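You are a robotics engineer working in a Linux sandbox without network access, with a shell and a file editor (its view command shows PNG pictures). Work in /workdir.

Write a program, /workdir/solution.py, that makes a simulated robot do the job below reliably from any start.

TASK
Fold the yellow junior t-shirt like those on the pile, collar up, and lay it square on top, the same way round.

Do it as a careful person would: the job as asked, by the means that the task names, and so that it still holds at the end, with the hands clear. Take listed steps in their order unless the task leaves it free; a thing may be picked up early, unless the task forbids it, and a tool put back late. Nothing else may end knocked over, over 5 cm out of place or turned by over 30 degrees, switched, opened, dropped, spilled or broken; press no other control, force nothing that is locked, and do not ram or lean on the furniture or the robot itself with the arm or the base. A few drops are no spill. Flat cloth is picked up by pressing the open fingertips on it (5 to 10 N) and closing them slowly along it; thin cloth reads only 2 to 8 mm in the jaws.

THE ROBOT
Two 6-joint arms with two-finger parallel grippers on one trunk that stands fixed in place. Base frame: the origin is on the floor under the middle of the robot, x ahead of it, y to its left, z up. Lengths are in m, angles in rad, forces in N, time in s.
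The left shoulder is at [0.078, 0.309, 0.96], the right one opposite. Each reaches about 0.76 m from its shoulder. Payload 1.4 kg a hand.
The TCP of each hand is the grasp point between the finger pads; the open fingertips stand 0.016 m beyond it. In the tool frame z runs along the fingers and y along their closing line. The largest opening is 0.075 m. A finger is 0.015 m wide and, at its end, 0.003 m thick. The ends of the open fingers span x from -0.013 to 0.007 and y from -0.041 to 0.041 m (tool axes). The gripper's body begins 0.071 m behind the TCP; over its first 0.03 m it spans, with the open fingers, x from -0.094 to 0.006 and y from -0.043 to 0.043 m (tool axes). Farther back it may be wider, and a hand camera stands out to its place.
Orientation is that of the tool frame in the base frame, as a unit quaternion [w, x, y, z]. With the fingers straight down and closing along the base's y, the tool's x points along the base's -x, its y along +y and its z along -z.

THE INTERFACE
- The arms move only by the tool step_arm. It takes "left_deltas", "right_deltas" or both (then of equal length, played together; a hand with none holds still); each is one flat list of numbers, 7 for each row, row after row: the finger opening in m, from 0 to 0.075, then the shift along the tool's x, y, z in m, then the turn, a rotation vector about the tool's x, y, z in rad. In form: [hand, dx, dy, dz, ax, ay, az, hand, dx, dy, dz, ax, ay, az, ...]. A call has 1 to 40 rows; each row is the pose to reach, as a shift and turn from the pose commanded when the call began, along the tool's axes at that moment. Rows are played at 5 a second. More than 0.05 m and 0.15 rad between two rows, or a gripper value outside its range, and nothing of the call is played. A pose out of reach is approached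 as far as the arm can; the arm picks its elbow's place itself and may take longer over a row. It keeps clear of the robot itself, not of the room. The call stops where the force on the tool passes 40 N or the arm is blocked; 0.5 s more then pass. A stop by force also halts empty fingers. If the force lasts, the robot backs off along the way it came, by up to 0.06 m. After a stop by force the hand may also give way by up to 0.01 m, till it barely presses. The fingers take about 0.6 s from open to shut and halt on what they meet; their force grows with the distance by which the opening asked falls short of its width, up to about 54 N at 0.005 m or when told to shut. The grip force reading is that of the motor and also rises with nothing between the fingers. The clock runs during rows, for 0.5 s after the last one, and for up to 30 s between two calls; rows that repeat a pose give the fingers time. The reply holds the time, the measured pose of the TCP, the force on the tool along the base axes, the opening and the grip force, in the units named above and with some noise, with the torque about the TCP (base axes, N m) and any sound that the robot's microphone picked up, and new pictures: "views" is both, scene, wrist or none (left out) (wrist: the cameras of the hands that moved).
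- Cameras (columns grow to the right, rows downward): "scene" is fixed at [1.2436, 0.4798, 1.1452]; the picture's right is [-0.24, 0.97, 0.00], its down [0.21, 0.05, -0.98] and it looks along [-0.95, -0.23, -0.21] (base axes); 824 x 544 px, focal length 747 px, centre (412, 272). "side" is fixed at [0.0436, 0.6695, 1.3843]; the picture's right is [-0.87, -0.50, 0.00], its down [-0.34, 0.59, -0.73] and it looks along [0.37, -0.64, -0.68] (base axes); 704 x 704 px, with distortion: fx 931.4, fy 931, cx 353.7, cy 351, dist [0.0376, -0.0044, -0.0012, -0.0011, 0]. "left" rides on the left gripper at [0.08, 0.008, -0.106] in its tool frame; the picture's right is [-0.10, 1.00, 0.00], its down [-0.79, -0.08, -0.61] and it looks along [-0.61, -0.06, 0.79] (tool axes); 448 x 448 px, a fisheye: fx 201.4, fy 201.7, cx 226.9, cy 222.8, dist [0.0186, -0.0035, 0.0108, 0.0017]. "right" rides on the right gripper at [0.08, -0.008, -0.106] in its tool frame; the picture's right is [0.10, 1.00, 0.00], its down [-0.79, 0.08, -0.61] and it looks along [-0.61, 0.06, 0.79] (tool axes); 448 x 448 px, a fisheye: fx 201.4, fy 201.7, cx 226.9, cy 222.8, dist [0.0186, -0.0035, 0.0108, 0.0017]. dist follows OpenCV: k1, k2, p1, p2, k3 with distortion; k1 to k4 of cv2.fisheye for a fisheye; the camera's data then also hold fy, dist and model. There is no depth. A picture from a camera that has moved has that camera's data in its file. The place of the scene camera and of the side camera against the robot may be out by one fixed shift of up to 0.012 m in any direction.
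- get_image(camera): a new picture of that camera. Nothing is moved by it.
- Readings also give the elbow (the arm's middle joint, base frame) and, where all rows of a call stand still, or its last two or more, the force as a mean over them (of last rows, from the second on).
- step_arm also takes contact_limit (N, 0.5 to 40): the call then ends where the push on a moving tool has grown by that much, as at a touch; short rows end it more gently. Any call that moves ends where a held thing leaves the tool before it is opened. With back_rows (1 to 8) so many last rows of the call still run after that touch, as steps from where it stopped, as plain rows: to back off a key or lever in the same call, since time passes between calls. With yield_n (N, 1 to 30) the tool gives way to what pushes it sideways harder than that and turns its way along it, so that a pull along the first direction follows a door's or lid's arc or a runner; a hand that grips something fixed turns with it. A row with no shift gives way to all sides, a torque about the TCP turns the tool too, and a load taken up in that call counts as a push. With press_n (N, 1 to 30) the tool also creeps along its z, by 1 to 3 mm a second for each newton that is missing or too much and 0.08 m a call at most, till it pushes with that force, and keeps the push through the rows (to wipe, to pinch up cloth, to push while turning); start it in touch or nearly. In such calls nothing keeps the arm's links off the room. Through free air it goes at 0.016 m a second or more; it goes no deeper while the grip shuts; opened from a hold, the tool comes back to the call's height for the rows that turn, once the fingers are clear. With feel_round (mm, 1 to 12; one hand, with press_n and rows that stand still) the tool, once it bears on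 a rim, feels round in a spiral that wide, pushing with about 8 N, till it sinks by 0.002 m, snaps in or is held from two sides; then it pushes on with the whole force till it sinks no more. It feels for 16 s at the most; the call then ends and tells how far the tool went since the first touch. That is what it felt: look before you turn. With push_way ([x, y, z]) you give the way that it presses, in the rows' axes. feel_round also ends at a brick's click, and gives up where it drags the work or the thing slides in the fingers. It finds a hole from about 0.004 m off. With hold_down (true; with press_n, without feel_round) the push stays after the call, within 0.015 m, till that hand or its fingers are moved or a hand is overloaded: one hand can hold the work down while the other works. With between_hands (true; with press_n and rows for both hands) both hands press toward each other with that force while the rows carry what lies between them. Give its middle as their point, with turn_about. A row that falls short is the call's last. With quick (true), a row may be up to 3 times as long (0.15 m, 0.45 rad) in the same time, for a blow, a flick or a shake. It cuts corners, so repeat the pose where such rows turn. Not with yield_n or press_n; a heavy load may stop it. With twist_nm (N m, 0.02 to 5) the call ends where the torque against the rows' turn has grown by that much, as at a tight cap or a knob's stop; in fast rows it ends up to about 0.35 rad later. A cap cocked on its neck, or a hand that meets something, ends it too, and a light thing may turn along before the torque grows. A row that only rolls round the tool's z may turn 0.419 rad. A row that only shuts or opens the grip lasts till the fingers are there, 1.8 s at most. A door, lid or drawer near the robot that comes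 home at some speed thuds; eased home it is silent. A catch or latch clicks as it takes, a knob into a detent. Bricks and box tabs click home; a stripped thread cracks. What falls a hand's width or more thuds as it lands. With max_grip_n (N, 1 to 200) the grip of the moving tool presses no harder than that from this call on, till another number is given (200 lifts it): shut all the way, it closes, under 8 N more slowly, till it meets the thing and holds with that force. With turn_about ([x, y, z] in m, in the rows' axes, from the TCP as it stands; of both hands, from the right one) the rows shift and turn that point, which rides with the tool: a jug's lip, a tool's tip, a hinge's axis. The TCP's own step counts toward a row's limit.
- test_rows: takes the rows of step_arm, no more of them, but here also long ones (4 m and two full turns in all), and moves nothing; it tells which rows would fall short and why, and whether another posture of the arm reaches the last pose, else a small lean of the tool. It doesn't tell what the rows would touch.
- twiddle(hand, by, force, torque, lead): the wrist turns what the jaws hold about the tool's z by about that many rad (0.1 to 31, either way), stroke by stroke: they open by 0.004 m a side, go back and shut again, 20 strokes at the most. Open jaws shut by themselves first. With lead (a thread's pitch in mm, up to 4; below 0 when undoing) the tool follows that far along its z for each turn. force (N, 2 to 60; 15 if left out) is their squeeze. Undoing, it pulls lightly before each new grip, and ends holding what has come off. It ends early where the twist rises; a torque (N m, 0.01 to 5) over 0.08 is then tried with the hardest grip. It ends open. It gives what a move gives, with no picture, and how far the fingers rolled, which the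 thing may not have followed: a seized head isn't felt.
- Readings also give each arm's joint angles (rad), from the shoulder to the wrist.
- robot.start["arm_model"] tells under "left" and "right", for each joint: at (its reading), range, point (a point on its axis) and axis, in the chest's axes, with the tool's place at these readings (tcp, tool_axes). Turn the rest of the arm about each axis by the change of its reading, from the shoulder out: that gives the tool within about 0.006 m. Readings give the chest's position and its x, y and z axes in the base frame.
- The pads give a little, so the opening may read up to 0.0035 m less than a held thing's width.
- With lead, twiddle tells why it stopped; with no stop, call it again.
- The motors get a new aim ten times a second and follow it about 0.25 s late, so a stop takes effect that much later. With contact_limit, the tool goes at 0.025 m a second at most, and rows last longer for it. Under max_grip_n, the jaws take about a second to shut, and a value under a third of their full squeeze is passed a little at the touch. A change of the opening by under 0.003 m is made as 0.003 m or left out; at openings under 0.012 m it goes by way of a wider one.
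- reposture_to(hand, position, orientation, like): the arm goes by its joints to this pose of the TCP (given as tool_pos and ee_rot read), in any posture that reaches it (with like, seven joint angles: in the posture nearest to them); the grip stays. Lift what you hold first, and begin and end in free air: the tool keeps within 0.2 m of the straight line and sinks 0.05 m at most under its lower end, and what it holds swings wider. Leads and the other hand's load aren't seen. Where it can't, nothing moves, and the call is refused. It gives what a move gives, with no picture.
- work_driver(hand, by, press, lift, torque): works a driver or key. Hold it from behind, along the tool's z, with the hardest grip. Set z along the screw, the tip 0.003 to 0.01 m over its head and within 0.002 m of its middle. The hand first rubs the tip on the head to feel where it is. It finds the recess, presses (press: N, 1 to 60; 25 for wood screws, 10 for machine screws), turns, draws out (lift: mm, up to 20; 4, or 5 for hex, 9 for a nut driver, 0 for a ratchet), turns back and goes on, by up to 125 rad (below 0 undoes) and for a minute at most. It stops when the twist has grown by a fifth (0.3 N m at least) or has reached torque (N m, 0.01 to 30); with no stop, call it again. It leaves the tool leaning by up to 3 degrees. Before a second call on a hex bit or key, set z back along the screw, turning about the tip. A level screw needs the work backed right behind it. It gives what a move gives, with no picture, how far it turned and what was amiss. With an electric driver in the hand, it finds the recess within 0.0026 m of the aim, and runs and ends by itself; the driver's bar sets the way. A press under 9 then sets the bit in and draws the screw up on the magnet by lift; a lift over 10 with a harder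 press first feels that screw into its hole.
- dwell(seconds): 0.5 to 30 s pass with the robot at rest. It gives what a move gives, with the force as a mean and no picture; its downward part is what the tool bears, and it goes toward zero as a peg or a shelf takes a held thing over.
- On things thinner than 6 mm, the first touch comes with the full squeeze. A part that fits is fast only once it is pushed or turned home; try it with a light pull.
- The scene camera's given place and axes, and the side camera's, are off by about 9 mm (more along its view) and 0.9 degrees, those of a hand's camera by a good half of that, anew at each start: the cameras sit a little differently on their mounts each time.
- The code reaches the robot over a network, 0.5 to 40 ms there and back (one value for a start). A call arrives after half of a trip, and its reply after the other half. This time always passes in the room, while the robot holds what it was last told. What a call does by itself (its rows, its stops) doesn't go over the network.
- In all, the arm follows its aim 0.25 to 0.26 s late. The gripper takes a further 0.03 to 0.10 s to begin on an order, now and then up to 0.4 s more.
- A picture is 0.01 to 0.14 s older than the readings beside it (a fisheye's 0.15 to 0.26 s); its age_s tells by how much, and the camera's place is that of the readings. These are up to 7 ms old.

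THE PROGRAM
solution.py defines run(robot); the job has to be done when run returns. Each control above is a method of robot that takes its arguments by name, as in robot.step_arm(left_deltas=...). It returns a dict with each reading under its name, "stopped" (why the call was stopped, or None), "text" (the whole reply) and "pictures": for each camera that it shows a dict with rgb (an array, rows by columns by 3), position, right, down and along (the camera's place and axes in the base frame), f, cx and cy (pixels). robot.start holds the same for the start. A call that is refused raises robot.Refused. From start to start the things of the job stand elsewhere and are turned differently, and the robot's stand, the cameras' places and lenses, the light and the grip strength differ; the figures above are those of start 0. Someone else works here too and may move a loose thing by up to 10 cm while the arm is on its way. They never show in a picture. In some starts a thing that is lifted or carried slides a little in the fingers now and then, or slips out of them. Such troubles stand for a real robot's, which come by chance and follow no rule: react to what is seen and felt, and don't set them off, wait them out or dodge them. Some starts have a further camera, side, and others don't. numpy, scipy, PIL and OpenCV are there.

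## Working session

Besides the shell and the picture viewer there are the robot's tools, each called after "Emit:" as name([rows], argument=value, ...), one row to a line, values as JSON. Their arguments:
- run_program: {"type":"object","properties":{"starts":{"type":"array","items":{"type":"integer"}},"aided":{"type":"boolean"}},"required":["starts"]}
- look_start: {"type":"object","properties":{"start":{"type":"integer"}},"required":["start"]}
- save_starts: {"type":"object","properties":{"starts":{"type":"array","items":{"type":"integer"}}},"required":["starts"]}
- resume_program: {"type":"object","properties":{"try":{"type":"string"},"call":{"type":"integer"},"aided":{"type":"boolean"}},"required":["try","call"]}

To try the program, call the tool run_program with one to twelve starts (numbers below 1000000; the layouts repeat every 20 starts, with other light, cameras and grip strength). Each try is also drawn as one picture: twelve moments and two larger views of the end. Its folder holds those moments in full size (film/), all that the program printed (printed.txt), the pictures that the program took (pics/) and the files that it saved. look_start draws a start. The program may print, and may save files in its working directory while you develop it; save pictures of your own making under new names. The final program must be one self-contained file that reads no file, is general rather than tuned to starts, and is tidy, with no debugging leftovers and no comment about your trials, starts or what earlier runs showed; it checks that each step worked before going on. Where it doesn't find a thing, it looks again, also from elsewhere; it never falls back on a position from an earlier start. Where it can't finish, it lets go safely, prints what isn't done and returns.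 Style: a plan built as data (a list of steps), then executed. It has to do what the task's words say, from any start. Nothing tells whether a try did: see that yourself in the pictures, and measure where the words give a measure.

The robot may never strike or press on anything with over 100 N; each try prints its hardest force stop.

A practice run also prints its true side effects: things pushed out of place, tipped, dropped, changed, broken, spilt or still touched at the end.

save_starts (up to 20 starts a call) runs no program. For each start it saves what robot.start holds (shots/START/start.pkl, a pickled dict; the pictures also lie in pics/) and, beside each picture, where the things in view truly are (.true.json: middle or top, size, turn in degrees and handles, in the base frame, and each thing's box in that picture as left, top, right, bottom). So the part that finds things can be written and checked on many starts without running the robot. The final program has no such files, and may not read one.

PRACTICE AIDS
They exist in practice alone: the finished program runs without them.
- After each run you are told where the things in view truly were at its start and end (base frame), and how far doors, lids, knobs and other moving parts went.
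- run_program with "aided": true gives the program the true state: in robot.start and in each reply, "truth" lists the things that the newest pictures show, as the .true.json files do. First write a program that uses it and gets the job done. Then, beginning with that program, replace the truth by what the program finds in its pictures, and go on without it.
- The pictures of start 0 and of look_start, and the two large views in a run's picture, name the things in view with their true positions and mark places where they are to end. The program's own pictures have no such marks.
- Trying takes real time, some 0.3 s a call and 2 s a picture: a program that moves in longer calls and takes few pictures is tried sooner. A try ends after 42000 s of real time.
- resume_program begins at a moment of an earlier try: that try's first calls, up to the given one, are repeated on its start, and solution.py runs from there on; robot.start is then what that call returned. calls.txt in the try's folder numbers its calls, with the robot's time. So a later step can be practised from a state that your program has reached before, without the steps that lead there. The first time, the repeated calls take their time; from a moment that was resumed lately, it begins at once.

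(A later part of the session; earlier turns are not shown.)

```bash
cd /workdir; cat src/c_view.py src/d_find.py
```

```text
# ---------------------------------------------------------------- the hand cameras

class Lens:
    """A hand camera: its fisheye and where it rides on the hand."""

    JAWS = 0.015  # pictures are taken at this opening
    # The outline of the own gripper in the picture.
    GRIPPER = np.array([[200, 187], [250, 187], [264, 214], [305, 258], [318, 295], [345, 315], [347, 358],
                        [305, 380], [310, 448], [150, 448], [155, 382], [116, 358], [114, 318], [140, 292],
                        [150, 258], [188, 215]])

    def __init__(self, picture, hand):
        self.centre, self.focal = np.array([picture["cx"], picture["cy"]]), np.array([picture["f"], picture["fy"]])
        self.distortion = [*picture["dist"][::-1], 1]
        axes = Rotation.from_matrix(np.column_stack([picture[k] for k in ("right", "down", "along")])).as_matrix()
        self.mount = Pose((picture["position"] - hand.tip) @ hand.frame, hand.frame.T @ axes)
        self.sight = self.rays(np.indices(picture["rgb"].shape[:2])[::-1].transpose(1, 2, 0))
        self.clear = cv2.fillPoly((self.sight[..., 2] > np.cos(1.09)).astype(np.uint8), [self.GRIPPER], 0)

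    def bend(self, angle):
        return angle * np.polyval(self.distortion, angle ** 2)

    def rays(self, pixels):
        """Unit rays in the camera's axes."""
        flat = (pixels - self.centre) / self.focal
        seen = length(flat)[..., None] + 1e-12
        angles = np.linspace(0, 1.4, 400)
        angle = np.interp(seen, self.bend(angles), angles)
        return np.concatenate([np.sin(angle) * flat / seen, np.cos(angle)], -1)

    def pixels(self, rays):
        radius = length(rays[..., :2])[..., None] + 1e-12
        angle = np.minimum(np.arctan2(radius, rays[..., 2:]), 1.6)
        return self.bend(angle) * rays[..., :2] / radius * self.focal + self.centre

    def vantages(self, arm, points, over):
        """Postures for a look at the points from above a spot, with the cost of each."""
        shifts = np.arange(-0.15, 0.16, 0.05)
        yaw, tilt, x, y, z = combinations(rad(np.arange(-90, 91, 30)), rad(np.arange(-15, 61, 15)),
                                          shifts, shifts, [1.04, 1.09, 1.14])
        heading = bearing(over - arm.base)
        places = at(over, 0) + np.column_stack([x, y, z])
        frames = downward(heading + yaw, tilt, heading)
        tips = places - frames @ self.mount.tip
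        q, _, freedom = arm.postures(tips, frames)
        pixels = self.pixels((points - places[:, None]) @ frames @ self.mount.frame)
        depth = cv2.distanceTransform(np.pad(self.clear, 1), cv2.DIST_L2, 3)[1:-1, 1:-1]
        shown = np.minimum(1, cv2.remap(depth, pixels.astype(np.float32), None, cv2.INTER_LINEAR) / 20).mean(1)
        fault = 40 * np.maximum(0, 0.15 - freedom) + 100 * np.maximum(0, TRAVEL - tips[:, 2])
        return q, 3 * (1 - shown) + 12 * (x ** 2 + y ** 2) + z - 1 + 0.02 * yaw ** 2 + fault


class View:
    """A picture from a hand camera, with the camera's true place."""

    def __init__(self, hand, lens, rgb, readings, arms):
        self.hand, self.lens, self.rgb, self.q = hand, lens, rgb, readings[hand]
        self.weight = arms[hand].weight(self.q)
        tip, frame = arms[hand].pose(self.q)
        self.position, self.axes = tip + frame @ lens.mount.tip, frame @ lens.mount.frame
        self.clear = self.unobstructed(readings, arms)
        self.yellow, self.red, self.green = self.colours()

    def pixels(self, points):
        return self.lens.pixels((points - self.position) @ self.axes)

    def sample(self, image, points):
        """The image's values where the points (a grid of them) appear."""
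        return cv2.remap(image.astype(np.float32), self.pixels(points).astype(np.float32), None, cv2.INTER_LINEAR)

    def ground(self, pixels, z):
        """The points at height z that the pixels show."""
        rays = self.lens.rays(np.asarray(pixels, float)) @ self.axes.T
        return self.position + rays * (z - self.position[2]) / np.minimum(rays[..., 2:], -1e-3)

    def unobstructed(self, readings, arms):
        """The pixels that show neither the lens's rim nor the robot's arms."""
        clear = self.lens.clear > 0
        other = HANDS[self.hand == "left"]
        for centre, radius in zip(arms[other].balls(readings[other]), Arm.BALLS[:, 4] + 0.025):
            local = (centre - self.position) @ self.axes
            distance = np.linalg.norm(local)
            clear &= self.lens.sight @ local < np.sqrt(max(distance ** 2 - radius ** 2, 0))
        return clear

    def colours(self):
        """Masks of the shirts and of the red and the green of their print, with the colour cast taken out."""
        rgb = cv2.GaussianBlur(self.rgb, (0, 0), 0.7).astype(np.float32) + 4
        below = self.clear & (self.lens.sight @ self.axes[2] < -0.4)
        pale = below & (rgb.min(-1) > 0.7 * rgb.max(-1))
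        grey = np.median(rgb[pale], axis=0) if pale.sum() > 500 else np.full(3, 128.0)
        red, green, blue = np.moveaxis(rgb / grey, -1, 0)
        strongest = np.maximum(red, green)
        yellow = self.clear & (strongest > 0.16) & ((blue < 0.62 * strongest) | (red < 0.88 * green))
        holes, _ = ndimage.label(ndimage.binary_fill_holes(yellow) & ~yellow)
        yellow |= (np.bincount(holes.ravel()) < 200)[holes]
        inner = ndimage.binary_erosion(yellow)
        tone = np.log(red / green)
        tone -= np.median(tone[inner & below]) if (inner & below).sum() > 500 else 0.18
        return yellow, inner & (tone > 0.27), inner & (tone < -0.19)

    def landmarks(self, on_shirts):
        """Rays and descriptors of landmarks in the room."""
        grey = cv2.createCLAHE(2, (4, 4)).apply(cv2.cvtColor(self.rgb, cv2.COLOR_RGB2GRAY))
        where = self.clear & (on_shirts | ~ndimage.binary_dilation(self.yellow, iterations=8))
        points, looks = cv2.SIFT_create(700, contrastThreshold=0.02).detectAndCompute(grey, where.astype(np.uint8))
        if len(points) < 2:
            return np.zeros((0, 3)), np.zeros((0, 128))
        return self.lens.rays(np.array([p.pt for p in points]) - 0.25), np.sqrt(looks / looks.sum(1, keepdims=True))


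def shared_landmarks(first, second, landmarks):
    """Pairs of rays under which two views see the same landmarks."""
    (rays, looks), (other_rays, other_looks) = landmarks[first], landmarks[second]
    if not len(rays) or not len(other_rays):
        return np.zeros((0, 2, 3))
    likeness = looks @ other_looks.T
    index, partner = np.arange(len(likeness)), likeness.argmax(1)
    mutual = likeness.argmax(0)[partner] == index
    best = likeness[index, partner]
    likeness[index, partner] = 0
    pairs = np.stack([rays, other_rays[partner]], 1)
    baseline = second.position - first.position
    miss = (np.cross(baseline, pairs[:, 0] @ first.axes.T) * (pairs[:, 1] @ second.axes.T)).sum(1)
    good = mutual & (1 - best < 0.55 * (1 - likeness.max(1))) & (abs(miss) < 0.16 * length(baseline))
    return pairs[good][:50] if good.sum() >= 6 and length(baseline) > 0.04 else pairs[:0]


def fingertip_ray(views):
    """The ray to the point between the fingertips, which stay dark in all pictures of one camera."""
    left, top = 186, 170
    lit = np.percentile([view.rgb[top:top + 62, left:left + 80].max(-1) for view in views], 80, axis=0)
    lit = cv2.resize(lit, None, fx=4, fy=4, interpolation=cv2.INTER_CUBIC)
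    labels, count = ndimage.label(lit < (np.percentile(lit[-50:], 20) + np.percentile(lit[:100], 25)) / 2)
    if count < 2:
        return None
    ends = []
    for label in np.argsort(np.bincount(labels.ravel())[1:])[-2:] + 1:
        rows, columns = np.nonzero(labels == label)
        ends.append([columns[rows < rows.min() + 16].mean(), rows.min()])
    ends = (np.array(ends) + 0.5) / 4 - 0.5 + [left, top]
    return views[0].lens.rays(ends.mean(0)) if 18 < abs(ends[0, 0] - ends[1, 0]) < 34 else None


class Calibration:
    """Finds the arms' errors from landmarks that several pictures share."""

    EDGE = np.array([0.010, 0.0, 0.0])  # the fingertips' edge that the camera sees, from their middle

    def __init__(self, arms):
        self.arms = arms
        self.views = []
        self.landmarks = {}
        self.links = np.zeros((0, 2), int)
        self.rays = np.zeros((0, 2, 3))
        self.fingertips = {}
        self.ties = []

    def add(self, view, on_shirts=False):
        self.landmarks[view] = view.landmarks(on_shirts)
        for number, earlier in enumerate(self.views):
            pairs = shared_landmarks(earlier, view, self.landmarks)
            self.rays = np.concatenate([self.rays, pairs])
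            self.links = np.concatenate([self.links, np.tile([number, len(self.views)], (len(pairs), 1))])
        self.views.append(view)

    def tie(self, views, pixels, z):
        """Note that these pixels all show one point on the level z."""
        if len(views) > 1:
            self.ties.append(([self.views.index(view) for view in views],
                              np.array([view.lens.rays(pixel) for view, pixel in zip(views, pixels)]), z))

    def cameras(self, errors, views):
        """Places and axes of the cameras under these errors, and how far the fingertips are misread."""
        places, axes, offsets = np.zeros((len(views), 3)), np.zeros((len(views), 3, 3)), np.zeros((len(views), 3))
        for hand, own in zip(HANDS, errors.reshape(2, -1)):
            index = [i for i, view in enumerate(views) if view.hand == hand]
            if index:
                q, weight = np.array([views[i].q for i in index]), np.array([views[i].weight for i in index])
                mount = views[index[0]].lens.mount
                tip, tool = self.arms[hand].pose(q + own[:6] + own[6:12] * weight)
                places[index] = tip + tool @ (mount.tip + own[15:])
                axes[index] = tool @ spin(own[12:15]) @ mount.frame
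                offsets[index] = tip - self.arms[hand].pose(q).tip
        return places, axes, offsets

    def misses(self, places, axes):
        """By what angle each pair of rays fails to meet."""
        rays = np.einsum("nkij,nkj->nki", axes[self.links], self.rays)
        normals = np.cross((places[self.links[:, 1]] - places[self.links[:, 0]])[:, None], rays)
        return (normals[:, 0] * rays[:, 1]).sum(1) / np.sqrt((normals ** 2).sum((1, 2)) + 1e-9)

    def tie_misses(self, places, axes):
        """By what angles the rays to each tied point pass it."""
        misses = [np.zeros(0)]
        for index, rays, z in self.ties:
            rays = np.einsum("nij,nj->ni", axes[index], rays)
            ranges = (z - places[index, 2:]) / rays[:, 2:]
            point = np.average(places[index] + ranges * rays, axis=0, weights=ranges[:, 0] ** -4)
            misses.append((np.cross(rays, point - places[index]) / ranges).ravel())
        return np.concatenate(misses)

    def fingertip_misses(self, errors):
        """By how far each camera's ray to its own fingertips passes them."""
        misses = []
        for hand, own in zip(HANDS, errors.reshape(2, -1)):
            mount, ray = self.fingertips[hand]
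            if ray is not None:
                misses.extend(np.cross(spin(own[12:15]) @ mount.frame @ ray, self.EDGE - mount.tip - own[15:]))
        return np.array(misses)

    def fit(self, tolerances=(0.06, 0.03, 0.015, 0.008, 0.005, 0.004, 0.004)):
        usual, spread = np.tile(Arm.USUAL, 2), np.tile(Arm.SPREAD, 2)
        for hand in HANDS:
            if hand not in self.fingertips:
                views = [view for view in self.views if view.hand == hand]
                self.fingertips[hand] = views[0].lens.mount, fingertip_ray(views)

        def residuals(errors):
            places, axes, offsets = self.cameras(errors, self.views)
            return np.r_[self.misses(places, axes) / 0.006, self.tie_misses(places, axes) / 0.002,
                         offsets.ravel() / 0.004 * np.sqrt(14 / len(offsets)),
                         self.fingertip_misses(errors) / 0.0007, (errors - usual) / spread]

        errors = np.concatenate([self.arms[hand].errors for hand in HANDS])
        matched = len(self.links)
        tied = matched + sum(rays.size for _, rays, _ in self.ties)
        for tolerance in tolerances:
            now = residuals(errors)
            slopes = np.array([residuals(errors + 1e-4 * step) - now for step in np.diag(spread)]) / 1e-4
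            trust = np.ones(len(now))
            trust[:matched] = (1 + (now[:matched] * 0.006 / tolerance) ** 2) ** -2
            trust[matched:tied] = 1 / (1 + abs(now[matched:tied]) * 0.002 / tolerance)
            errors = errors - spread * np.linalg.solve((slopes * trust) @ slopes.T, (slopes * trust) @ now)
        for hand, own in zip(HANDS, errors.reshape(2, -1)):
            self.arms[hand].errors = own
        self.place(self.views)

    def place(self, views):
        errors = np.concatenate([self.arms[hand].errors for hand in HANDS])
        for view, position, axes, _ in zip(views, *self.cameras(errors, views)):
            view.position, view.axes = position, axes
# ---------------------------------------------------------------- finding things

def disc(radius):
    return np.hypot(*np.mgrid[-radius:radius + 1, -radius:radius + 1]) < radius + 0.5


class Plot:
    """A square grid on the table, for pictures from above."""

    def __init__(self, middle, reach, cell):
        self.middle, self.cell = at(middle, 0), cell
        steps = np.arange(-reach, reach + cell / 2, cell)
        self.points = self.middle + np.stack(np.meshgrid(steps, steps, [0.0], indexing="ij"), -1)[:, :, 0]

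    def seen(self, views, images, z):
        """Each view's image on the level z; not a number where that view is blocked."""
        points = self.points + z * UP
        return np.array([np.where(view.sample(view.clear, points) > 0.99, view.sample(image, points), np.nan)
                         for view, image in zip(views, images)])

    def cloth(self, views, z):
        """The cells on the level z that look yellow from everywhere."""
        seen = self.seen(views, [view.yellow for view in views], z)
        return (seen > 0.5).any(0) & ~(seen <= 0.5).any(0)


class Outline:
    """The convex outline of points on the table."""

    def __init__(self, points):
        self.edges = ConvexHull(np.asarray(points)[:, :2]).equations

    def depth(self, points):
        """How far points lie inside; below zero, outside."""
        return -(points[..., :2] @ self.edges[:, :2].T + self.edges[:, 2]).max(-1)


def find_table(views, pile):
    """The table top: the rectangle round the area about the shirts that looks smooth from all sides."""
    plot = Plot(pile, 1.0, 0.005)
    logs = plot.seen(views, [np.log(view.rgb.mean(-1) + 8) for view in views], TABLE)
    slopes = np.sort(np.hypot(*np.gradient(ndimage.gaussian_filter(logs, (0, 1, 1), truncate=2), axis=(1, 2))), 0)
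    slope = np.take_along_axis(slopes, np.isfinite(slopes).sum(0)[None] // 2 % len(views), 0)[0]
    near, ahead = length(plot.points - plot.middle) < 0.45, plot.points[..., 0] > 0.17
    labels, _ = ndimage.label(ndimage.binary_opening(ahead & (slope < 3 * np.nanpercentile(slope[near], 20)), disc(6)))
    top = labels == np.bincount(labels[near & (labels > 0)]).argmax()
    top |= plot.cloth(views, TABLE) & near & ahead & (length(plot.points - plot.middle) < 0.16)
    return Outline(cv2.boxPoints(cv2.minAreaRect(plot.points[top][:, :2].astype(np.float32))))


def rectangle(place, back, front, half_width):
    """Points round a rectangle about a place, or about many."""
    along, across = combinations([back, (back + front) / 2, front], [-half_width, 0, half_width])
    offsets = np.column_stack([along, across, np.zeros(9)])
    return np.asarray(place.middle)[..., None, :] + offsets @ turn(2, -np.asarray(place.heading))


def pile_points(place):
    return rectangle(place, -HALF[0], *HALF)


Print = namedtuple("Print", "view flag green")  # a view, and the pixels of the flag and of the green under it


def blobs(view, mask, z, least, most):
    """The pixels that show the middles of the mask's patches whose area on the level z fits."""
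    labels, count = ndimage.label(mask)
    rim = ndimage.binary_dilation(~view.clear, iterations=3)
    for label, box in enumerate(ndimage.find_objects(labels), 1):
        rows, columns = np.array(np.nonzero(labels[box] == label)) + [[box[0].start], [box[1].start]]
        if len(rows) >= 6 and not rim[rows, columns].any():
            pixels = np.column_stack([columns, rows])
            points = view.ground(pixels, z)
            areas = abs(np.cross(view.ground(pixels + [1, 0], z) - points, view.ground(pixels + [0, 1], z) - points)[:, 2])
            if least < areas.sum() < most:
                yield view.pixels(areas @ points / areas.sum())


def prints(views, z):
    """Every sight of the shirts' print, taken to lie on the level z."""
    found = []
    for view in views:
        green = ndimage.binary_fill_holes(ndimage.binary_closing(view.green))
        greens = list(blobs(view, green, z, 0.0011, 0.0035))
        for flag in blobs(view, view.red, z, 0.0002, 0.0016):
            found += [Print(view, flag, spot) for spot in greens
                      if 0.05 < np.linalg.norm(view.ground(flag, z) - view.ground(spot, z)) < 0.07]
    return found


def place_of(sights, z):
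    """Where a folded shirt lies, from sights of its print; near sights count most."""
    flags, greens = (np.array([sight.view.ground(sight[part], z) for sight in sights]) for part in (1, 2))
    weights = np.linalg.norm(flags - [sight.view.position for sight in sights], axis=1) ** -4.0
    flag, green = (np.average(points, axis=0, weights=weights) for points in (flags, greens))
    heading = bearing(flag - green) - bearing(FLAG - GREEN)
    return Place(at(flag - turn(2, heading) @ FLAG, 0), wrap(heading))


def agreeing(sights, z):
    """The largest group of sights that show the print at one place."""
    flags = np.array([sight.view.ground(sight.flag, z) for sight in sights]).reshape(-1, 3)
    close = np.linalg.norm(flags[:, None] - flags, axis=-1) < 0.045
    return [sight for sight, member in zip(sights, max(close, key=sum, default=[])) if member]
```

```bash
cd /workdir; cat src/e_push.py src/f_site.py src/g_job.py
```

```text
# ---------------------------------------------------------------- pushing the pile back

# A fingertip pushes on a face (0: toward the collar, then on round to the left), so far to the left
# of its middle, over that distance; slant is the pile's sideways share of the way.
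Stroke = namedtuple("Stroke", "face side distance slant")
GYRATION = 0.0066  # square of the radius at which the table's friction acts on the pile


def pushed(place, stroke, share=1.0):
    """Where a stroke, or a share of it, leaves the pile."""
    distance = share * stroke.distance
    swing = -distance * (stroke.side + HALF[stroke.face % 2] * stroke.slant) / GYRATION
    way = place.heading + stroke.face * np.pi / 2 + swing / 2
    chord = (distance * np.sinc(swing / 2 / np.pi))[..., None]
    return Place(place.middle + chord * (unit(way) + stroke.slant[..., None] * unit(way + np.pi / 2)),
                 place.heading + swing)


def contact(place, stroke):
    """Where the fingertip is when it touches the pile, and which way it pushes."""
    way = place.heading + stroke.face * np.pi / 2
    depth = HALF[stroke.face % 2]
    return place.middle - depth[..., None] * unit(way) + stroke.side[..., None] * unit(way + np.pi / 2), way


def misplacement(place, goal):
    return length(place.middle - goal.middle), abs(wrap(place.heading - goal.heading))


def select(record, index):
    return type(record)(*(field[index] for field in record))


class Pusher:
    """Plans strokes on the pile's lowest shirt that take the pile home, with the folded shirt riding on it."""

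    TOP = PILE_TOP + 0.04
    # How far from the arm's base a fingertip can push, by the angle between the push and the arm.
    REACH = rad([0, 45, 60, 75, 90, 105, 120, 150, 180]), [0.73, 0.71, 0.66, 0.62, 0.57, 0.49, 0.47, 0.40, 0.38]
    CELL, CELLS = np.array([0.02, 0.02, rad(10)]), np.array([35, 41, 29])  # the grid of places round home
    HOPELESS = 8.0
    # The corners of the closed fingertips, and the rest of the hand: fingers, body, rail, camera and wrist.
    FINGERTIPS = np.column_stack(combinations([-0.005, 0.01], [-0.004, 0.004], [0.0]))
    HAND = np.array([(x, side * y, -z) for side in (-1, 1) for x, y, z in [
        *((x, 0.006, z) for z in (0.025, 0.045, 0.065, 0.087) for x in (0.01, -0.01 - 0.93 * z)),
        (0.01, 0.043, 0.087), (-0.091, 0.043, 0.087), (-0.037, 0.068, 0.116), (-0.105, 0, 0.116),
        (0.075, 0.02, 0.1), (0.105, 0.02, 0.125), (-0.041, 0.04, 0.18)]])

    def __init__(self, arms, table, home):
        """Work out, for a grid of places, the cost of getting home from each."""
        self.arms, self.table, self.home = arms, table, home
        x, y, swing = combinations(*((np.arange(n) - n // 2) * cell for n, cell in zip(self.CELLS, self.CELL)))
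        places = Place(home.middle + np.column_stack([x, y, 0 * x]), home.heading + swing)
        usable = np.nonzero((table.depth(places.middle) > 0.08) & (abs(places.middle[:, 0] - 0.5) < 0.26))[0]
        moves = []
        for stroke in map(Stroke._make, zip(*self.strokes(5, [0.02, 0.05, 0.095]))):
            costs = self.cost(select(places, usable), stroke).min(0)
            starts = usable[np.isfinite(costs)]
            moves.append((starts.astype(np.int32), costs[np.isfinite(costs)].astype(np.float32),
                          self.cells(pushed(select(places, starts), stroke))))
        values = self.untidiness(places)
        for _ in range(8):
            self.values = ndimage.gaussian_filter(values.reshape(self.CELLS), 0.4)
            for starts, costs, ends in moves:
                values[starts] = np.minimum(values[starts], costs + self.lookup(ends))

    @staticmethod
    def strokes(sides, distances):
        """Strokes that keep well away from the pile's corners."""
        face, side, distance, slant = combinations(np.arange(4), np.linspace(-1, 1, sides), distances, [-0.2, 0, 0.2])
        strokes = Stroke(face, side * (HALF[1 - face % 2] - 0.048), distance, slant)
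        return select(strokes, abs(pushed(Place(0, 0), strokes).heading) < 0.85)

    def cells(self, places):
        offsets = np.column_stack([(places.middle - self.home.middle)[:, :2], wrap(places.heading - self.home.heading)])
        return (offsets / self.CELL + self.CELLS // 2).T.astype(np.float32)

    def lookup(self, cells):
        return ndimage.map_coordinates(self.values, cells, order=1, cval=self.HOPELESS)

    def untidiness(self, place):
        """The cost of leaving the pile at a place."""
        away, askew = misplacement(place, self.home)
        error = (away / 0.022) ** 2 + (askew / 0.2) ** 2
        return np.minimum(0.2 * error + 0.1 * error ** 2, self.HOPELESS)

    def remaining(self, places):
        """The cost of getting home from each place."""
        return np.minimum(self.untidiness(places), self.lookup(self.cells(places)))

    def cost(self, place, stroke):
        """The cost of strokes for each hand."""
        margins = 1.0
        for share in (0, 1):
            now = pushed(place, stroke, share)
            tip, way = contact(now, stroke)
            offsets = tip - [[at(self.arms[hand].base, 0)] for hand in HANDS]
            for margin in (self.table.depth(now.middle) - 0.08, self.table.depth(tip - 0.03 * unit(way)),
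                           tip[:, 0] - 0.24 - 0.1 * np.maximum(0, np.cos(way)),
                           np.interp(abs(wrap(way - bearing(offsets))), *self.REACH) - length(offsets)):
                margins = np.minimum(margins, margin)
        return np.where(margins < 0, np.inf, 0.13 + 10 * stroke.distance ** 2 + 6 * np.maximum(0, 0.02 - margins))

    def next_stroke(self, place):
        """The best stroke, with its hand and path; None if the pile is best left where it is."""
        strokes = self.strokes(13, np.arange(0.012, 0.1, 0.012))
        totals = self.cost(place, strokes) + self.remaining(pushed(place, strokes))
        for side, index in zip(*np.unravel_index(np.argsort(totals, axis=None)[:150], totals.shape)):
            if totals[side, index] < self.untidiness(place):
                path = self.path(HANDS[side], place, select(strokes, index))
                if path is not None:
                    return HANDS[side], select(strokes, index), path
        return None

    def postures(self, hand, tip, way):
        """Postures, with their costs, in which the closed fingertips alone touch the pile, and only its lowest shirt."""
        arm = self.arms[hand]
        heading = bearing(tip - arm.base)
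        yaw, tilt, lean = combinations(rad(np.arange(-110, 111, 10)), rad([13, 20, 28, 38]), rad(np.arange(-10, 51, 10)))
        frames = spin(-tilt[:, None] * unit(way + np.pi / 2)) @ downward(heading + yaw, lean, heading)
        ends, body = (points @ frames.transpose(0, 2, 1) for points in (self.FINGERTIPS, self.HAND))
        leading = ends[np.arange(len(ends)), (ends @ unit(way)).argmax(1)]
        lowest = ends[..., 2].min(1)
        q, _ = solved = arm.solve(tip - np.column_stack([leading[:, :2], lowest]), frames)
        freedom = arm.freedom(*solved, arm.pose(q).tip, frames)
        heights = body[..., 2] - lowest[:, None]
        behind = np.minimum(*((leading[:, None] - body) @ unit(way + error) for error in (-0.2, 0.2)))
        clearance = np.minimum(np.maximum(TABLE + heights - self.TOP - 0.01, behind - 0.2 * heights), heights - 0.008).min(1)
        fault = 40 * np.maximum(0, 0.08 - freedom) + 300 * np.maximum(0, np.maximum(-clearance, leading[:, 2] - lowest - 0.009))
        return q, fault + 0.2 * (1 + frames[:, 2, 2]) + 30 * np.maximum(0, 0.003 - clearance)

    def path(self, hand, place, stroke):
        """The arm's postures from before a stroke till after it; None if it has none."""
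        tips, ways = contact(pushed(place, stroke, np.array([0, 0, 0.25, 0.5, 0.75, 1, 1])), stroke)
        ahead = np.array([-0.025, 0, 0.006, 0.006, 0.006, 0.006, -0.022])
        layers = []
        for tip, way in zip(tips + ahead[:, None] * unit(ways) + (TABLE + 0.006) * UP, ways):
            q, cost = self.postures(hand, tip, way)
            q, cost = q[cost < 0.8], cost[cost < 0.8]
            if not len(q):
                return None
            totals = cost[None] + (layers[-1][2][:, None] + ((q - layers[-1][0][:, None]) ** 2).sum(-1) if layers else 0)
            layers.append((q, totals.argmin(0), totals.min(0)))
        choice, path = layers[-1][2].argmin(), []
        for q, came_from, _ in layers[::-1]:
            path.insert(0, q[choice])
            choice = came_from[choice]
        return np.array(path) if abs(np.diff(path, axis=0)).max() < 0.9 else None
# ---------------------------------------------------------------- where the shirt is laid

# A way of laying down what hangs from both hands, which stand abreast. The path gives distance ahead,
# height and forward tilt of the fingers, from a place on that level; the last two give the area covered.
Laying = namedtuple("Laying", "width lean level path extent half_width")

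BY_SLEEVES = Laying(0.42, 0, TABLE, [(0.04, 0.42, 0), (0, 0.34, 0), (0.24, 0.12, 0), (0.30, 0.035, 0)], (0, 0.3), 0.18)
BY_HEM = Laying(0.31, 0, TABLE, [(-0.02, 0.49, 0), (0.03, 0.36, 0), (0.29, 0.14, 0), (0.35, 0.04, 0)], (0, 0.35), 0.2)
IN_HALF = Laying(0.27, 0, TABLE, [(0.155, 0.43, 0), (0.145, 0.39, 0), (0.055, 0.35, 0), (-0.095, 0.27, 0),
                                  (-0.16, 0.2, 0), (-0.145, 0.15, 0), (0.025, 0.06, 0), (0.075, 0.017, 0)],
                 (-0.11, 0.28), 0.2)
ON_PILE = Laying(0.175, 18, PILE_TOP, [(-0.05, 0.33, 45), (-0.03, 0.27, 50), (0.07, 0.2, 50), (0.125, 0.155, 50),
                                       (0.085, 0.135, 50), (-0.02, 0.07, 55), (-0.06, 0.035, 55)], (0, 0), 0)


def waypoints(laying, place):
    return [abreast(at(place.middle + ahead * unit(place.heading), laying.level + height), place.heading,
                    laying.width, rad(laying.lean), rad(tilt)) for ahead, height, tilt in laying.path]


def crosswise(place):
    """The same place, facing the shirt's right side."""
    return Place(place.middle, place.heading - np.pi / 2)


def side_grip(place):
    """The hands on the left fold line of the shirt folded in half."""
    return abreast(at(place.middle + 0.098 * unit(place.heading + np.pi / 2), TABLE), place.heading - np.pi / 2,
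                   0.165, rad(22))


def strain(motion, path, grip=None):
    """How hard it is for the arms to go along a path and to pinch with given poses."""
    costs = np.array([motion.choose(poses)[1] for poses in path])
    total = 0.04 * costs.sum() + np.maximum(0, costs - 3.2).sum() + costs[-1]
    return total + (2 * motion.choose(grip, level=8)[1] if grip else 0)


def places(xs, ys, headings):
    x, y, heading = combinations(xs, ys, rad(headings))
    return Place(np.column_stack([x, y, 0 * x]), heading)


def overlap(laying, sites, pile):
    """How far the area covered at each site reaches into the pile's room."""
    local = (pile_points(pile) - sites.middle[:, None]) @ turn(2, sites.heading)
    inside = np.minimum(np.minimum(local[..., 0] - laying.extent[0], laying.extent[1] - local[..., 0]),
                        laying.half_width - abs(local[..., 1]))
    return np.maximum(0, inside.max(1) + 0.02)


def folding_sites(motion, table, pusher):
    """Places for the shirt folded in half and for the pile beside it, where both arms work best."""
    halves = places(np.arange(0.44, 0.59, 0.035), np.arange(-0.1, 0.19, 0.04), [35, 45, 55])
    overhang = np.maximum(0, -table.depth(rectangle(halves, -0.1, 0.28, 0.14)).min(1))
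    half_costs = 30 * overhang
    for i in np.nonzero(overhang < 0.04)[0]:
        site = select(halves, i)
        half_costs[i] += strain(motion, [waypoints(IN_HALF, site)[k] for k in (0, 4, -1)], side_grip(site))
    half_costs[overhang >= 0.04] = np.inf
    piles = places(np.arange(0.37, 0.59, 0.03), np.arange(-0.36, 0.37, 0.04), [50, 60, 70, 80])
    pile_costs = np.where(table.depth(piles.middle) > 0.1, pusher.remaining(piles) + (piles.middle[:, 1] > 0), np.inf)
    pairs = np.array([half_costs + 40 * overlap(IN_HALF, halves, pile) for pile in map(Place._make, zip(*piles))])
    pile_costs += pairs.min(1)
    best = np.inf, None
    for i in np.argsort(pile_costs):
        if pile_costs[i] < best[0]:
            path = waypoints(ON_PILE, crosswise(select(piles, i)))
            best = min(best, (pile_costs[i] + strain(motion, [path[k] for k in (0, 3, -1)]), i))
    return select(halves, pairs[best[1]].argmin()), select(piles, best[1]), best[0]
# ---------------------------------------------------------------- the job

# Where the right hand looks round at first (the left mirrors it): fingertip, yaw, tilt, way of the tilt.
SURVEY = [((0.42, -0.14, 0.97), 0, 0, 0), ((0.50, -0.26, 0.98), 95, 15, 0), ((0.56, -0.24, 1.08), 15, 50, 15),
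          ((0.60, -0.20, 0.95), -60, 35, 10), ((0.33, -0.20, 0.93), 50, 20, 100), ((0.42, -0.36, 0.97), -105, 0, 0),
          ((0.42, -0.42, 0.99), -15, 20, -105)]


def other(hand):
    return HANDS[hand == "left"]


class Job:
    def __init__(self, robot):
        self.motion = Motion(robot)
        self.arms = self.motion.arms
        self.lenses = {hand: Lens(robot.start["pictures"][hand], self.arms[hand].pose(self.motion.reading(hand)))
                       for hand in HANDS}
        self.calibration = Calibration(self.arms)
        self.table = self.shirt = None  # outlines
        self.pile = self.home = None  # where the pile is, and where it belongs
        self.half_site = self.pile_site = None  # where the shirt is folded in half, and the pile waits for it
        self.pusher = None
        self.top_print = None  # once the shirt is on the pile: the pile's place as seen from the shirt's

    # ---- looking

    def photograph(self, joints, hands=None, on_shirts=False):
        """Go to these joints and take a picture with each of the hands."""
        self.motion.jaws.update(dict.fromkeys(joints, Lens.JAWS))
        self.motion.glide(joints, hold=2, views="wrist")
        readings = {hand: self.motion.reading(hand) for hand in HANDS}
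        views = [View(hand, self.lenses[hand], self.motion.reply["pictures"][hand]["rgb"], readings, self.arms)
                 for hand in hands or joints]
        self.calibration.place(views)
        for view in views:
            self.calibration.add(view, on_shirts)
        return views

    def look(self, points, spots):
        """Look at points from above a spot for each hand; a hand with none keeps out of the way."""
        options = {hand: self.lenses[hand].vantages(arm, points, spots[hand]) if hand in spots
                   else (arm.parked[None], np.zeros(1)) for hand, arm in self.arms.items()}
        return self.photograph(self.motion.pick(options)[0], spots)

    def nearer_hand(self, point):
        return min(HANDS, key=lambda hand: length(point - self.arms[hand].base))

    def tie(self, sights, z):
        for part in (1, 2):
            self.calibration.tie([sight.view for sight in sights], [sight[part] for sight in sights], z)
        self.calibration.fit()

    def survey(self):
        """Look all round: find the arms' errors, the pile, the table and the loose shirt."""
        views = []
        for tip, yaw, tilt, toward in SURVEY:
            poses = {hand: Pose(np.array(tip) * [1, side, 1], downward(rad(side * yaw), rad(tilt), rad(side * toward)))
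                     for hand, side in zip(HANDS, (-1, 1))}
            views += self.photograph(self.motion.choose(poses)[0], on_shirts=True)
        self.calibration.fit()
        sights = agreeing(prints(views, PRINT_LEVEL), PRINT_LEVEL)
        if not sights:
            raise Setback("the pile is not in sight")
        self.tie(sights, PRINT_LEVEL)
        self.pile = self.home = place_of(sights, PRINT_LEVEL)
        self.table = find_table(views, self.pile.middle)
        self.shirt = Outline(self.loose_cloth(views, Plot(self.pile.middle, 0.7, 0.005)))
        self.pusher = Pusher(self.arms, self.table, self.home)
        self.half_site, self.pile_site, _ = folding_sites(self.motion, self.table, self.pusher)

    def loose_cloth(self, views, plot):
        """The points of the largest patch of cloth on the table that is not the pile."""
        cloth = plot.cloth(views, TABLE + 0.004) & (self.table.depth(plot.points) > -0.06)
        cloth &= Outline(pile_points(self.pile)).depth(plot.points) < -0.012
        labels, count = ndimage.label(ndimage.binary_opening(cloth, disc(round(0.004 / plot.cell))))
        points = plot.points[labels == 1 + np.bincount(labels.ravel(), minlength=2)[1:].argmax()]
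        if len(points) * plot.cell ** 2 < 0.01:
            raise Setback("the loose shirt is not in sight")
        return points

    # ---- the pile

    def find_pile(self, both=False):
        """Look where the pile has got to, from further sides if need be."""
        z = PRINT_LEVEL if self.top_print is None else PILE_TOP + 0.02
        middle, hand = self.pile.middle, self.nearer_hand(self.pile.middle)
        points = rectangle(self.pile, -0.09, 0.04, 0.07) + z * UP
        for aside in ([0, 0, 0], [0.1, -0.08, 0], [-0.1, -0.08, 0], [0, 0.12, 0]):
            views = self.look(points, {hand: middle + aside})
            if both:
                views += self.look(points, {other(hand): middle + aside})
            sights = agreeing([sight for sight in prints(views, z)
                               if length(sight.view.ground(sight.flag, z) - at(middle, z)) < 0.16], z)
            if sights:
                if len(sights) > 1 and self.top_print is None:
                    self.tie(sights, z)
                seen = place_of(sights, z)
                offset, swing = self.top_print or (np.zeros(3), 0)
                self.pile = Place(seen.middle + turn(2, seen.heading) @ offset, seen.heading + swing)
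                return
        raise Setback("the pile is not in sight")

    def drag_pile(self, goal, force=18.0):
        """Press on the middle of the pile and slide it, all three shirts as one, toward the goal."""
        motion, (middle, heading) = self.motion, self.pile
        shift, swing = goal.middle - middle, np.clip(wrap(goal.heading - heading), -1.2, 1.2)
        shares = np.linspace(0, 1, 9)
        tips = at(middle, PILE_TOP) + np.minimum(1, 1.6 * shares)[:, None] * shift
        swings = np.maximum(0, 1.6 * shares - 0.6) * swing
        ways = []
        for hand in HANDS:
            for yaw in rad(np.arange(-120, 121, 15)):
                q, costs = zip(*(motion.upright(hand, tip, yaw + part) for tip, part in zip(tips, swings)))
                steps = np.argmax(np.r_[costs, np.inf] > 2.5)
                ways.append((sum(costs[:steps]) + 3 * (len(tips) - steps), len(ways), hand, np.array(q[:steps])))
        _, _, hand, path = min(ways)
        if len(path) < 2:
            raise Setback("the pile is out of reach")
        arm = self.arms[hand]
        motion.jaws[hand] = 0.075
        motion.hover({hand: arm.pose(path[0])}, park=True)
        motion.touch({hand: arm.pose(path[0])})
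        steps = np.diff(arm.pose(path).tip, axis=0, prepend=tips[:1])
        friction = 0.45 * force * steps / np.maximum(length(steps), 0.01)[:, None]
        motion.follow({hand: np.vstack([motion.aimed(hand), arm.pressing(path, friction - force * UP)])}, 0.05, hold=1)
        motion.relax(hand)
        motion.rise([hand])
        self.pile = Place(at(tips[len(path) - 1], 0), heading + swings[len(path) - 1])
        self.find_pile()

    def push_pile(self):
        """Make the best stroke toward the pile's home; tells whether there was one to make."""
        best = self.pusher.next_stroke(self.pile)
        if best:
            hand, stroke, path = best
            self.motion.jaws[hand] = 0.002
            self.motion.hover({hand: self.arms[hand].pose(path[0])}, park=True)
            self.motion.carry([{hand: self.arms[hand].pose(path[0])}], 0.1)
            self.motion.sweep(hand, np.vstack([self.motion.aimed(hand), path]), 0.06)
            self.motion.rise([hand])
            self.pile = pushed(self.pile, stroke)
            self.find_pile()
        return bool(best)
```

```bash
cd /workdir; cat dev/devrun.py dev/spy.py dev/t_plan.py dev/t_heap.py dev/last.py dev/top.py dev/geo.py; cat solution.py; cat /tmp/far.py
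```

```text
"""dev only: checkpoints and logging around the job"""
import sys,os,glob,pickle,copyreg,time,traceback; sys.path.insert(0,'/workdir/dev')
import main
from main import *
from spy import Spy,log
np.set_printoptions(precision=3,suppress=True,linewidth=200)
def P(p): return '(%.3f %.3f %.0f)'%(*p.middle[:2],np.degrees(wrap(p.heading)))
def truth(job):
    T=job.motion.robot.truth or []
    sh=[t for t in T if t['name'].startswith('yellow')]; pl=sorted([t for t in T if t['name'].startswith('folded')],key=lambda t:-t['centre'][2])
    return (sh[0] if sh else None),(Place(at(pl[0]['centre'],0),rad(pl[0]['yaw']+90)) if pl else None)
class Pk(pickle.Pickler):
    def __init__(s,f,keep): super().__init__(f); s.keep=keep
    def reducer_override(s,o):
        if isinstance(o,Spy): return (type(None),())
        if isinstance(o,View) and not any(o is k for k in s.keep): return (copyreg._reconstructor,(View,object,None),{k:v for k,v in o.__dict__.items() if k not in('rgb','clear','yellow','red','green')})
        return NotImplemented
def key(r): return '%.1f_%.3f_%.3f'%(r['clock'],r['left_tool_pos'][0],r['right_tool_pos'][1])
def save(job,tag,extra=None,keep=8):
    r=job.motion.reply; job.motion.reply={k:v for k,v in r.items() if k!='pictures'}
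    with open(f'ck_{tag}_{key(r)}.pkl','wb') as f: Pk(f,job.calibration.views[-keep:]).dump((job,extra,job.motion.robot.n,job.motion.robot.truth))
    job.motion.reply=r; log(f'== CK {tag} call {job.motion.robot.n} t={r["clock"]}')
def start(robot):
    spy=Spy(robot)
    if robot.start['clock']==0: return Job(spy),None
    s=os.getcwd().split('_start')[1]; c=[]
    for f in glob.glob(f'/workdir/runs/*_start{s}/ck_*.pkl'):
        t,x,y=map(float,f[:-4].split('_')[-3:]); c.append((abs(t-robot.start['clock'])*.002+abs(x-robot.start['left_tool_pos'][0])+abs(y-robot.start['right_tool_pos'][1]),-os.path.getmtime(f),f))
    d,_,f=min(c); job,extra,spy.n,_=pickle.load(open(f,'rb')); log('resumed',f,d)
    job.motion.robot=spy; job.motion.reply=robot.start
    return job,extra
def load(run,tag):
    f=sorted(glob.glob(f'/workdir/runs/{run}/ck_{tag}_*.pkl'),key=os.path.getmtime)[-1]; job,extra,n,T=pickle.load(open(f,'rb'))
    class R: truth=T
    job.motion.robot=R; return job,extra
def L(job): return [(*t['centre'][:2],(t['yaw']+270)%360-180) for t in sorted([t for t in job.motion.robot.truth if t['name'].startswith('folded')],key=lambda t:-t['centre'][2])]
def layers(job): return ' '.join('(%.3f %.3f %.0f)'%l for l in L(job))
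"""dev only: robot proxy that logs calls and keeps pictures"""
import time,pickle,zlib,numpy as np
def log(*a):
    with open('log.txt','a') as f: print(*a,file=f)
class Spy:
    def __init__(s,robot): s.r=robot; s.start=robot.start; s.Refused=robot.Refused; s.m=None; s.n=0; s.truth=robot.start.get('truth')
    def __getattr__(s,name):
        f=getattr(s.r,name)
        def call(**kw):
            t=time.time(); o=f(**kw); s.n+=1
            if o.get('truth'): s.truth=o['truth']
            if 'clock' in o and name!='test_rows':
                rows=max([len(v)//7 for k,v in kw.items() if k.endswith('_deltas')]+[0])
                log(f"  [{s.n}] {name} t={o['clock']} real={time.time()-t:.0f} rows={rows} stop={o.get('stopped')}",
                  *[f"{h[0]}:{np.round(o[h+'_tool_pos'],3).tolist()} F{np.round(o.get(h+'_mean force',o[h+'_force'])).astype(int).tolist()} g{o[h+'_opening']}" for h in('left','right') if h+'_deltas' in kw or kw.get('hand')==h])
                for l in o['text'].split('\n'):
                    if any(k in l for k in('out of reach','short','sound','thud')): log('     !',l[:300])
            return o
        return call
from surv import *
class M(Motion):
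    def __init__(s,arms): s.arms=arms; s.aim={h:arms[h].parked for h in HANDS}
P=lambda p:'(%.2f %.2f %d)'%(*p.middle[:2],np.degrees(p.heading))
import os
def get(s):
    f=f'/tmp/tab{s}.pkl'
    if not os.path.exists(f):
        C,sh,pl=survey(s); pile=Place(at(pl['centre'],0),rad(pl['yaw']+90)); pickle.dump((C.arms,find_table(C.views,pile.middle),pile,sh),open(f,'wb'))
    return pickle.load(open(f,'rb'))
if __name__=='__main__':
  for s in map(int,sys.argv[1:]):
    arms,T,pile,sh=get(s); m=M(arms)
    t=time.time(); pu=Pusher(arms,T,pile); t0=time.time()-t; t=time.time(); A,B,c=folding_sites(m,T,pu); t=time.time()-t
    out=f'{s} pile {P(pile)} A {P(A)} B {P(B)} cost {c:.2f} back {pu.remaining(Place(B.middle[None],B.heading[None]))[0]:.2f} {t0:.0f}+{t:.0f}s '
    p=B; L=[]; t=time.time()
    for k in range(10):
        r=pu.next_stroke(p)
        if r is None: break
        h,st,_=r; L.append('%s%d:%.2f'%(h[0],st.face,st.distance)); p=pushed(p,st)
    d,an=misplacement(p,pile); out+=f'{" ".join(L)} left {d:.3f} {np.degrees(an):.0f} {time.time()-t:.0f}s'
    print(out,flush=True)
from surv import *
ims=[]
for s in map(int,sys.argv[1:]):
    C,sh,pl=survey(s); c=np.array(sh['centre']); P=Plot(c,.16,.001)
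    oc=np.array(sh['own_corners']); d=oc[3]-oc[2]; print(s,c,'s0->s1 %.0f deg %.3f'%(np.degrees(bearing(d)),np.linalg.norm(d)))
    v=min([v for v in C.views if v.sample(v.clear,P.points[60:-60:20,60:-60:20]+.75*UP).mean()>.93] or C.views,key=lambda v:np.linalg.norm((v.position-c)[:2]))
    im=v.sample(v.rgb,P.points+.745*UP).astype('u1'); m=P.cloth(C.views,.742); im[m&~ndimage.binary_erosion(m)]=(255,0,255)
    H=sum(P.cloth(C.views,z).astype(int) for z in np.arange(.742,.86,.01)); H=cv2.applyColorMap((H*21).astype('u1'),cv2.COLORMAP_JET)[...,::-1].copy()
    for I in (im,H):
        for k,p in enumerate(list(oc)+[sh['neck']]):
            i,j=((np.array(p)-P.points[0,0])[:2]/.001).astype(int); cv2.circle(I,(int(j),int(i)),3,[(0,0,0),(0,0,0),(255,0,0),(0,0,255),(255,255,255)][k],-1)
        ims.append(I[::-1,::-1])
sheet(ims,6,'/workdir/v/s.png')
#!/usr/bin/env python3
"""last.py RUN N cols size [regex]: the last N pictures"""
import sys,glob,re; sys.path.insert(0,'/workdir/dev')
from geo import *
a=sys.argv[1]
run=sorted(glob.glob('/workdir/runs/*'))[-1] if a=='-' else (glob.glob(f'/workdir/runs/{int(a):03d}_*')[0] if a.isdigit() else '/workdir/runs/'+a)
rx=sys.argv[5] if len(sys.argv)>5 else 'left|right|scene'
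fs=[f for f in sorted(glob.glob(run+'/pics/*.png')) if re.search(rx,f.split('/')[-1])][-int(sys.argv[2]):]
ims=[]
for f in fs:
    im=np.array(Image.open(f).convert('RGB'))
    if im.shape[0]==448: im=im[:296]
    elif im.shape[0]==im.shape[1]: im=np.pad(im,((0,0),(0,int(im.shape[0]*.51)),(0,0)))
    im=im.copy(); cv2.putText(im,f.split('/')[-1][:-4],(5,18),0,0.6,(255,0,255),2); ims.append(im)
sheet(ims,int(sys.argv[3]),'/workdir/v/s.png',int(sys.argv[4])); print(run,len(fs))
#!/usr/bin/env python3
"""top.py RUN regex x0 x1 y0 y1 res cols [z] -> v/s.png"""
import sys,glob,re; sys.path.insert(0,'/workdir/dev')
from geo import *
run=sorted(glob.glob('/workdir/runs/*'))[-1] if sys.argv[1]=='-' else glob.glob(f'/workdir/runs/{int(sys.argv[1]):03d}_*')[0]
fs=[f for f in sorted(glob.glob(run+'/pics/*.png')) if re.search(sys.argv[2],f.split('/')[-1])]
x0,x1,y0,y1,res=map(float,sys.argv[3:8]); ims=[]; z=float(sys.argv[9]) if len(sys.argv)>9 else 0.742
for f in fs:
    im=grid(ortho(load(f),z,(x0,x1),(y0,y1),res),(x0,x1),(y0,y1),res); cv2.putText(im,f.split('/')[-1][:-4],(25,30),0,0.6,(255,0,255),2); ims.append(im)
sheet(ims,int(sys.argv[8]),'/workdir/v/s.png'); print(run,len(fs))
import numpy as np, cv2, json, pickle, glob
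from PIL import Image
def project(cam, P):
    P=np.asarray(P,float)
    d=P-np.asarray(cam['position'])
    x=d@np.asarray(cam['right']); y=d@np.asarray(cam['down']); z=d@np.asarray(cam['along'])
    f=cam['f']; fy=cam.get('fy',f)
    if cam.get('model')=='fisheye':
        r=np.hypot(x,y)+1e-12; th=np.arctan2(r,z); k=cam['dist']; t2=th*th
        td=th*(1+t2*(k[0]+t2*(k[1]+t2*(k[2]+t2*k[3]))))
        u=cam['cx']+f*td*x/r; v=cam['cy']+fy*td*y/r
        ok=th<1.13
    else:
        zz=np.maximum(z,1e-3); a=x/zz; b=y/zz
        ok=(z>0.01)&(a*a+b*b<1.2)
        if 'dist' in cam:
            k1,k2,p1,p2,k3=cam['dist']; r2=a*a+b*b; s=1+r2*(k1+r2*(k2+r2*k3))
            a,b=a*s+2*p1*a*b+p2*(r2+2*a*a), b*s+p1*(r2+2*b*b)+2*p2*a*b
        u=cam['cx']+f*a; v=cam['cy']+fy*b
    return np.stack([u,v],-1),ok
def load(path):
    cam=json.load(open(path[:-4]+'.json')); cam['rgb']=np.array(Image.open(path).convert('RGB')); return cam
def ortho(cam,z=0.74,xr=(0,1.0),yr=(-0.7,0.7),res=0.002):
    xs=np.arange(xr[1],xr[0],-res); ys=np.arange(yr[1],yr[0],-res)
    X,Y=np.meshgrid(xs,ys,indexing='ij')
    uv,ok=project(cam,np.stack([X,Y,np.full_like(X,z)],-1))
    uv[~ok]=-10
    return cv2.remap(cam['rgb'],uv[...,0].astype('f4'),uv[...,1].astype('f4'),cv2.INTER_LINEAR)
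def grid(im,xr,yr,res,step=0.1,col=(255,0,255)):
    im=im.copy()
    for x in np.arange(np.ceil(xr[0]/step)*step,xr[1]+1e-6,step):
        for y in np.arange(np.ceil(yr[0]/step)*step,yr[1]+1e-6,step):
            cv2.drawMarker(im,(int(round((yr[1]-y)/res)),int(round((xr[1]-x)/res))),col,cv2.MARKER_CROSS,5,1)
        cv2.putText(im,'%.1f'%x,(2,int((xr[1]-x)/res)+4),0,0.35,(255,255,255),1)
    for y in np.arange(np.ceil(yr[0]/step)*step,yr[1]+1e-6,step):
        cv2.putText(im,'%.1f'%y,(int((yr[1]-y)/res)-10,10),0,0.35,(255,255,255),1)
    return im
def sheet(ims,cols,path,size=None):
    if size: ims=[cv2.resize(i,(size,int(round(size*i.shape[0]/i.shape[1]))),interpolation=cv2.INTER_AREA if i.shape[1]>size else cv2.INTER_CUBIC) for i in ims]
    h=max(i.shape[0] for i in ims); w=max(i.shape[1] for i in ims)
    W=np.zeros((h*((len(ims)+cols-1)//cols),w*cols,3),np.uint8)
    for k,i in enumerate(ims):
        if i.ndim==2: i=np.dstack([i]*3)
        W[k//cols*h:k//cols*h+i.shape[0],k%cols*w:k%cols*w+i.shape[1]]=i
    Image.fromarray(W).save(path)
import sys; sys.path.insert(0,'/workdir/dev')
from devrun import *
def run(robot):
    job,_=start(robot); m=job.motion; job.survey()
    log('layers',layers(job),'B',P(job.pile_site))
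    fp=job.find_pile
    def find(**k):
        e=job.pile; fp(**k); log('  expected',P(e),'seen',P(job.pile),'true',layers(job))
    job.find_pile=find
    ns=job.pusher.next_stroke
    def nx(p):
        r=ns(p)
        if r: log('  stroke',r[0],'f%d %.3f %.3f %.1f'%r[1])
        return r
    job.pusher.next_stroke=nx
    for k in range(4):
        d,a=misplacement(job.pile,job.pile_site)
        if d<.02 and a<.14: break
        job.drag_pile(job.pile_site)
    log('BACK')
    for k in range(9):
        if not job.push_pile(): break
    log('end',misplacement(job.pile,job.home))
import sys; sys.path.insert(0,'/workdir/dev')
from t_plan import *
class Bare(Pusher):
    TOP=PILE_TOP+.003; REACH=rad([0,45,60,75,90,105,120,150,180]),[.74,.72,.68,.68,.655,.605,.515,.455,.415]
for s in map(int,sys.argv[1:]):
    arms,T,pile,sh=get(s); m=M(arms); pu=Pusher(arms,T,pile); A,B,c=folding_sites(m,T,pu)
    for B in [B]+([Place(B.middle+[.03,0,0],B.heading),Place(B.middle+[-.03,0,0],B.heading)] if s in(4,6,18) else []):
        po=Bare(arms,T,B); p=pile; L=[]; v=po.remaining(Place(p.middle[None],np.array([p.heading])))[0]
        for k in range(14):
            r=po.next_stroke(p)
            if r is None: break
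            h,st,_=r; L.append('%s%d:%.2f'%(h[0],st.face,st.distance)); p=pushed(p,st)
        d,an=misplacement(p,B); path=waypoints(ON_PILE,crosswise(B))
        print(s,P(pile),'B',P(B),'strain %.2f V %.2f'%(strain(m,[path[k] for k in (0,3,-1)]),v),*L,'left %.3f %.0f'%(d,np.degrees(an)),flush=True)
```

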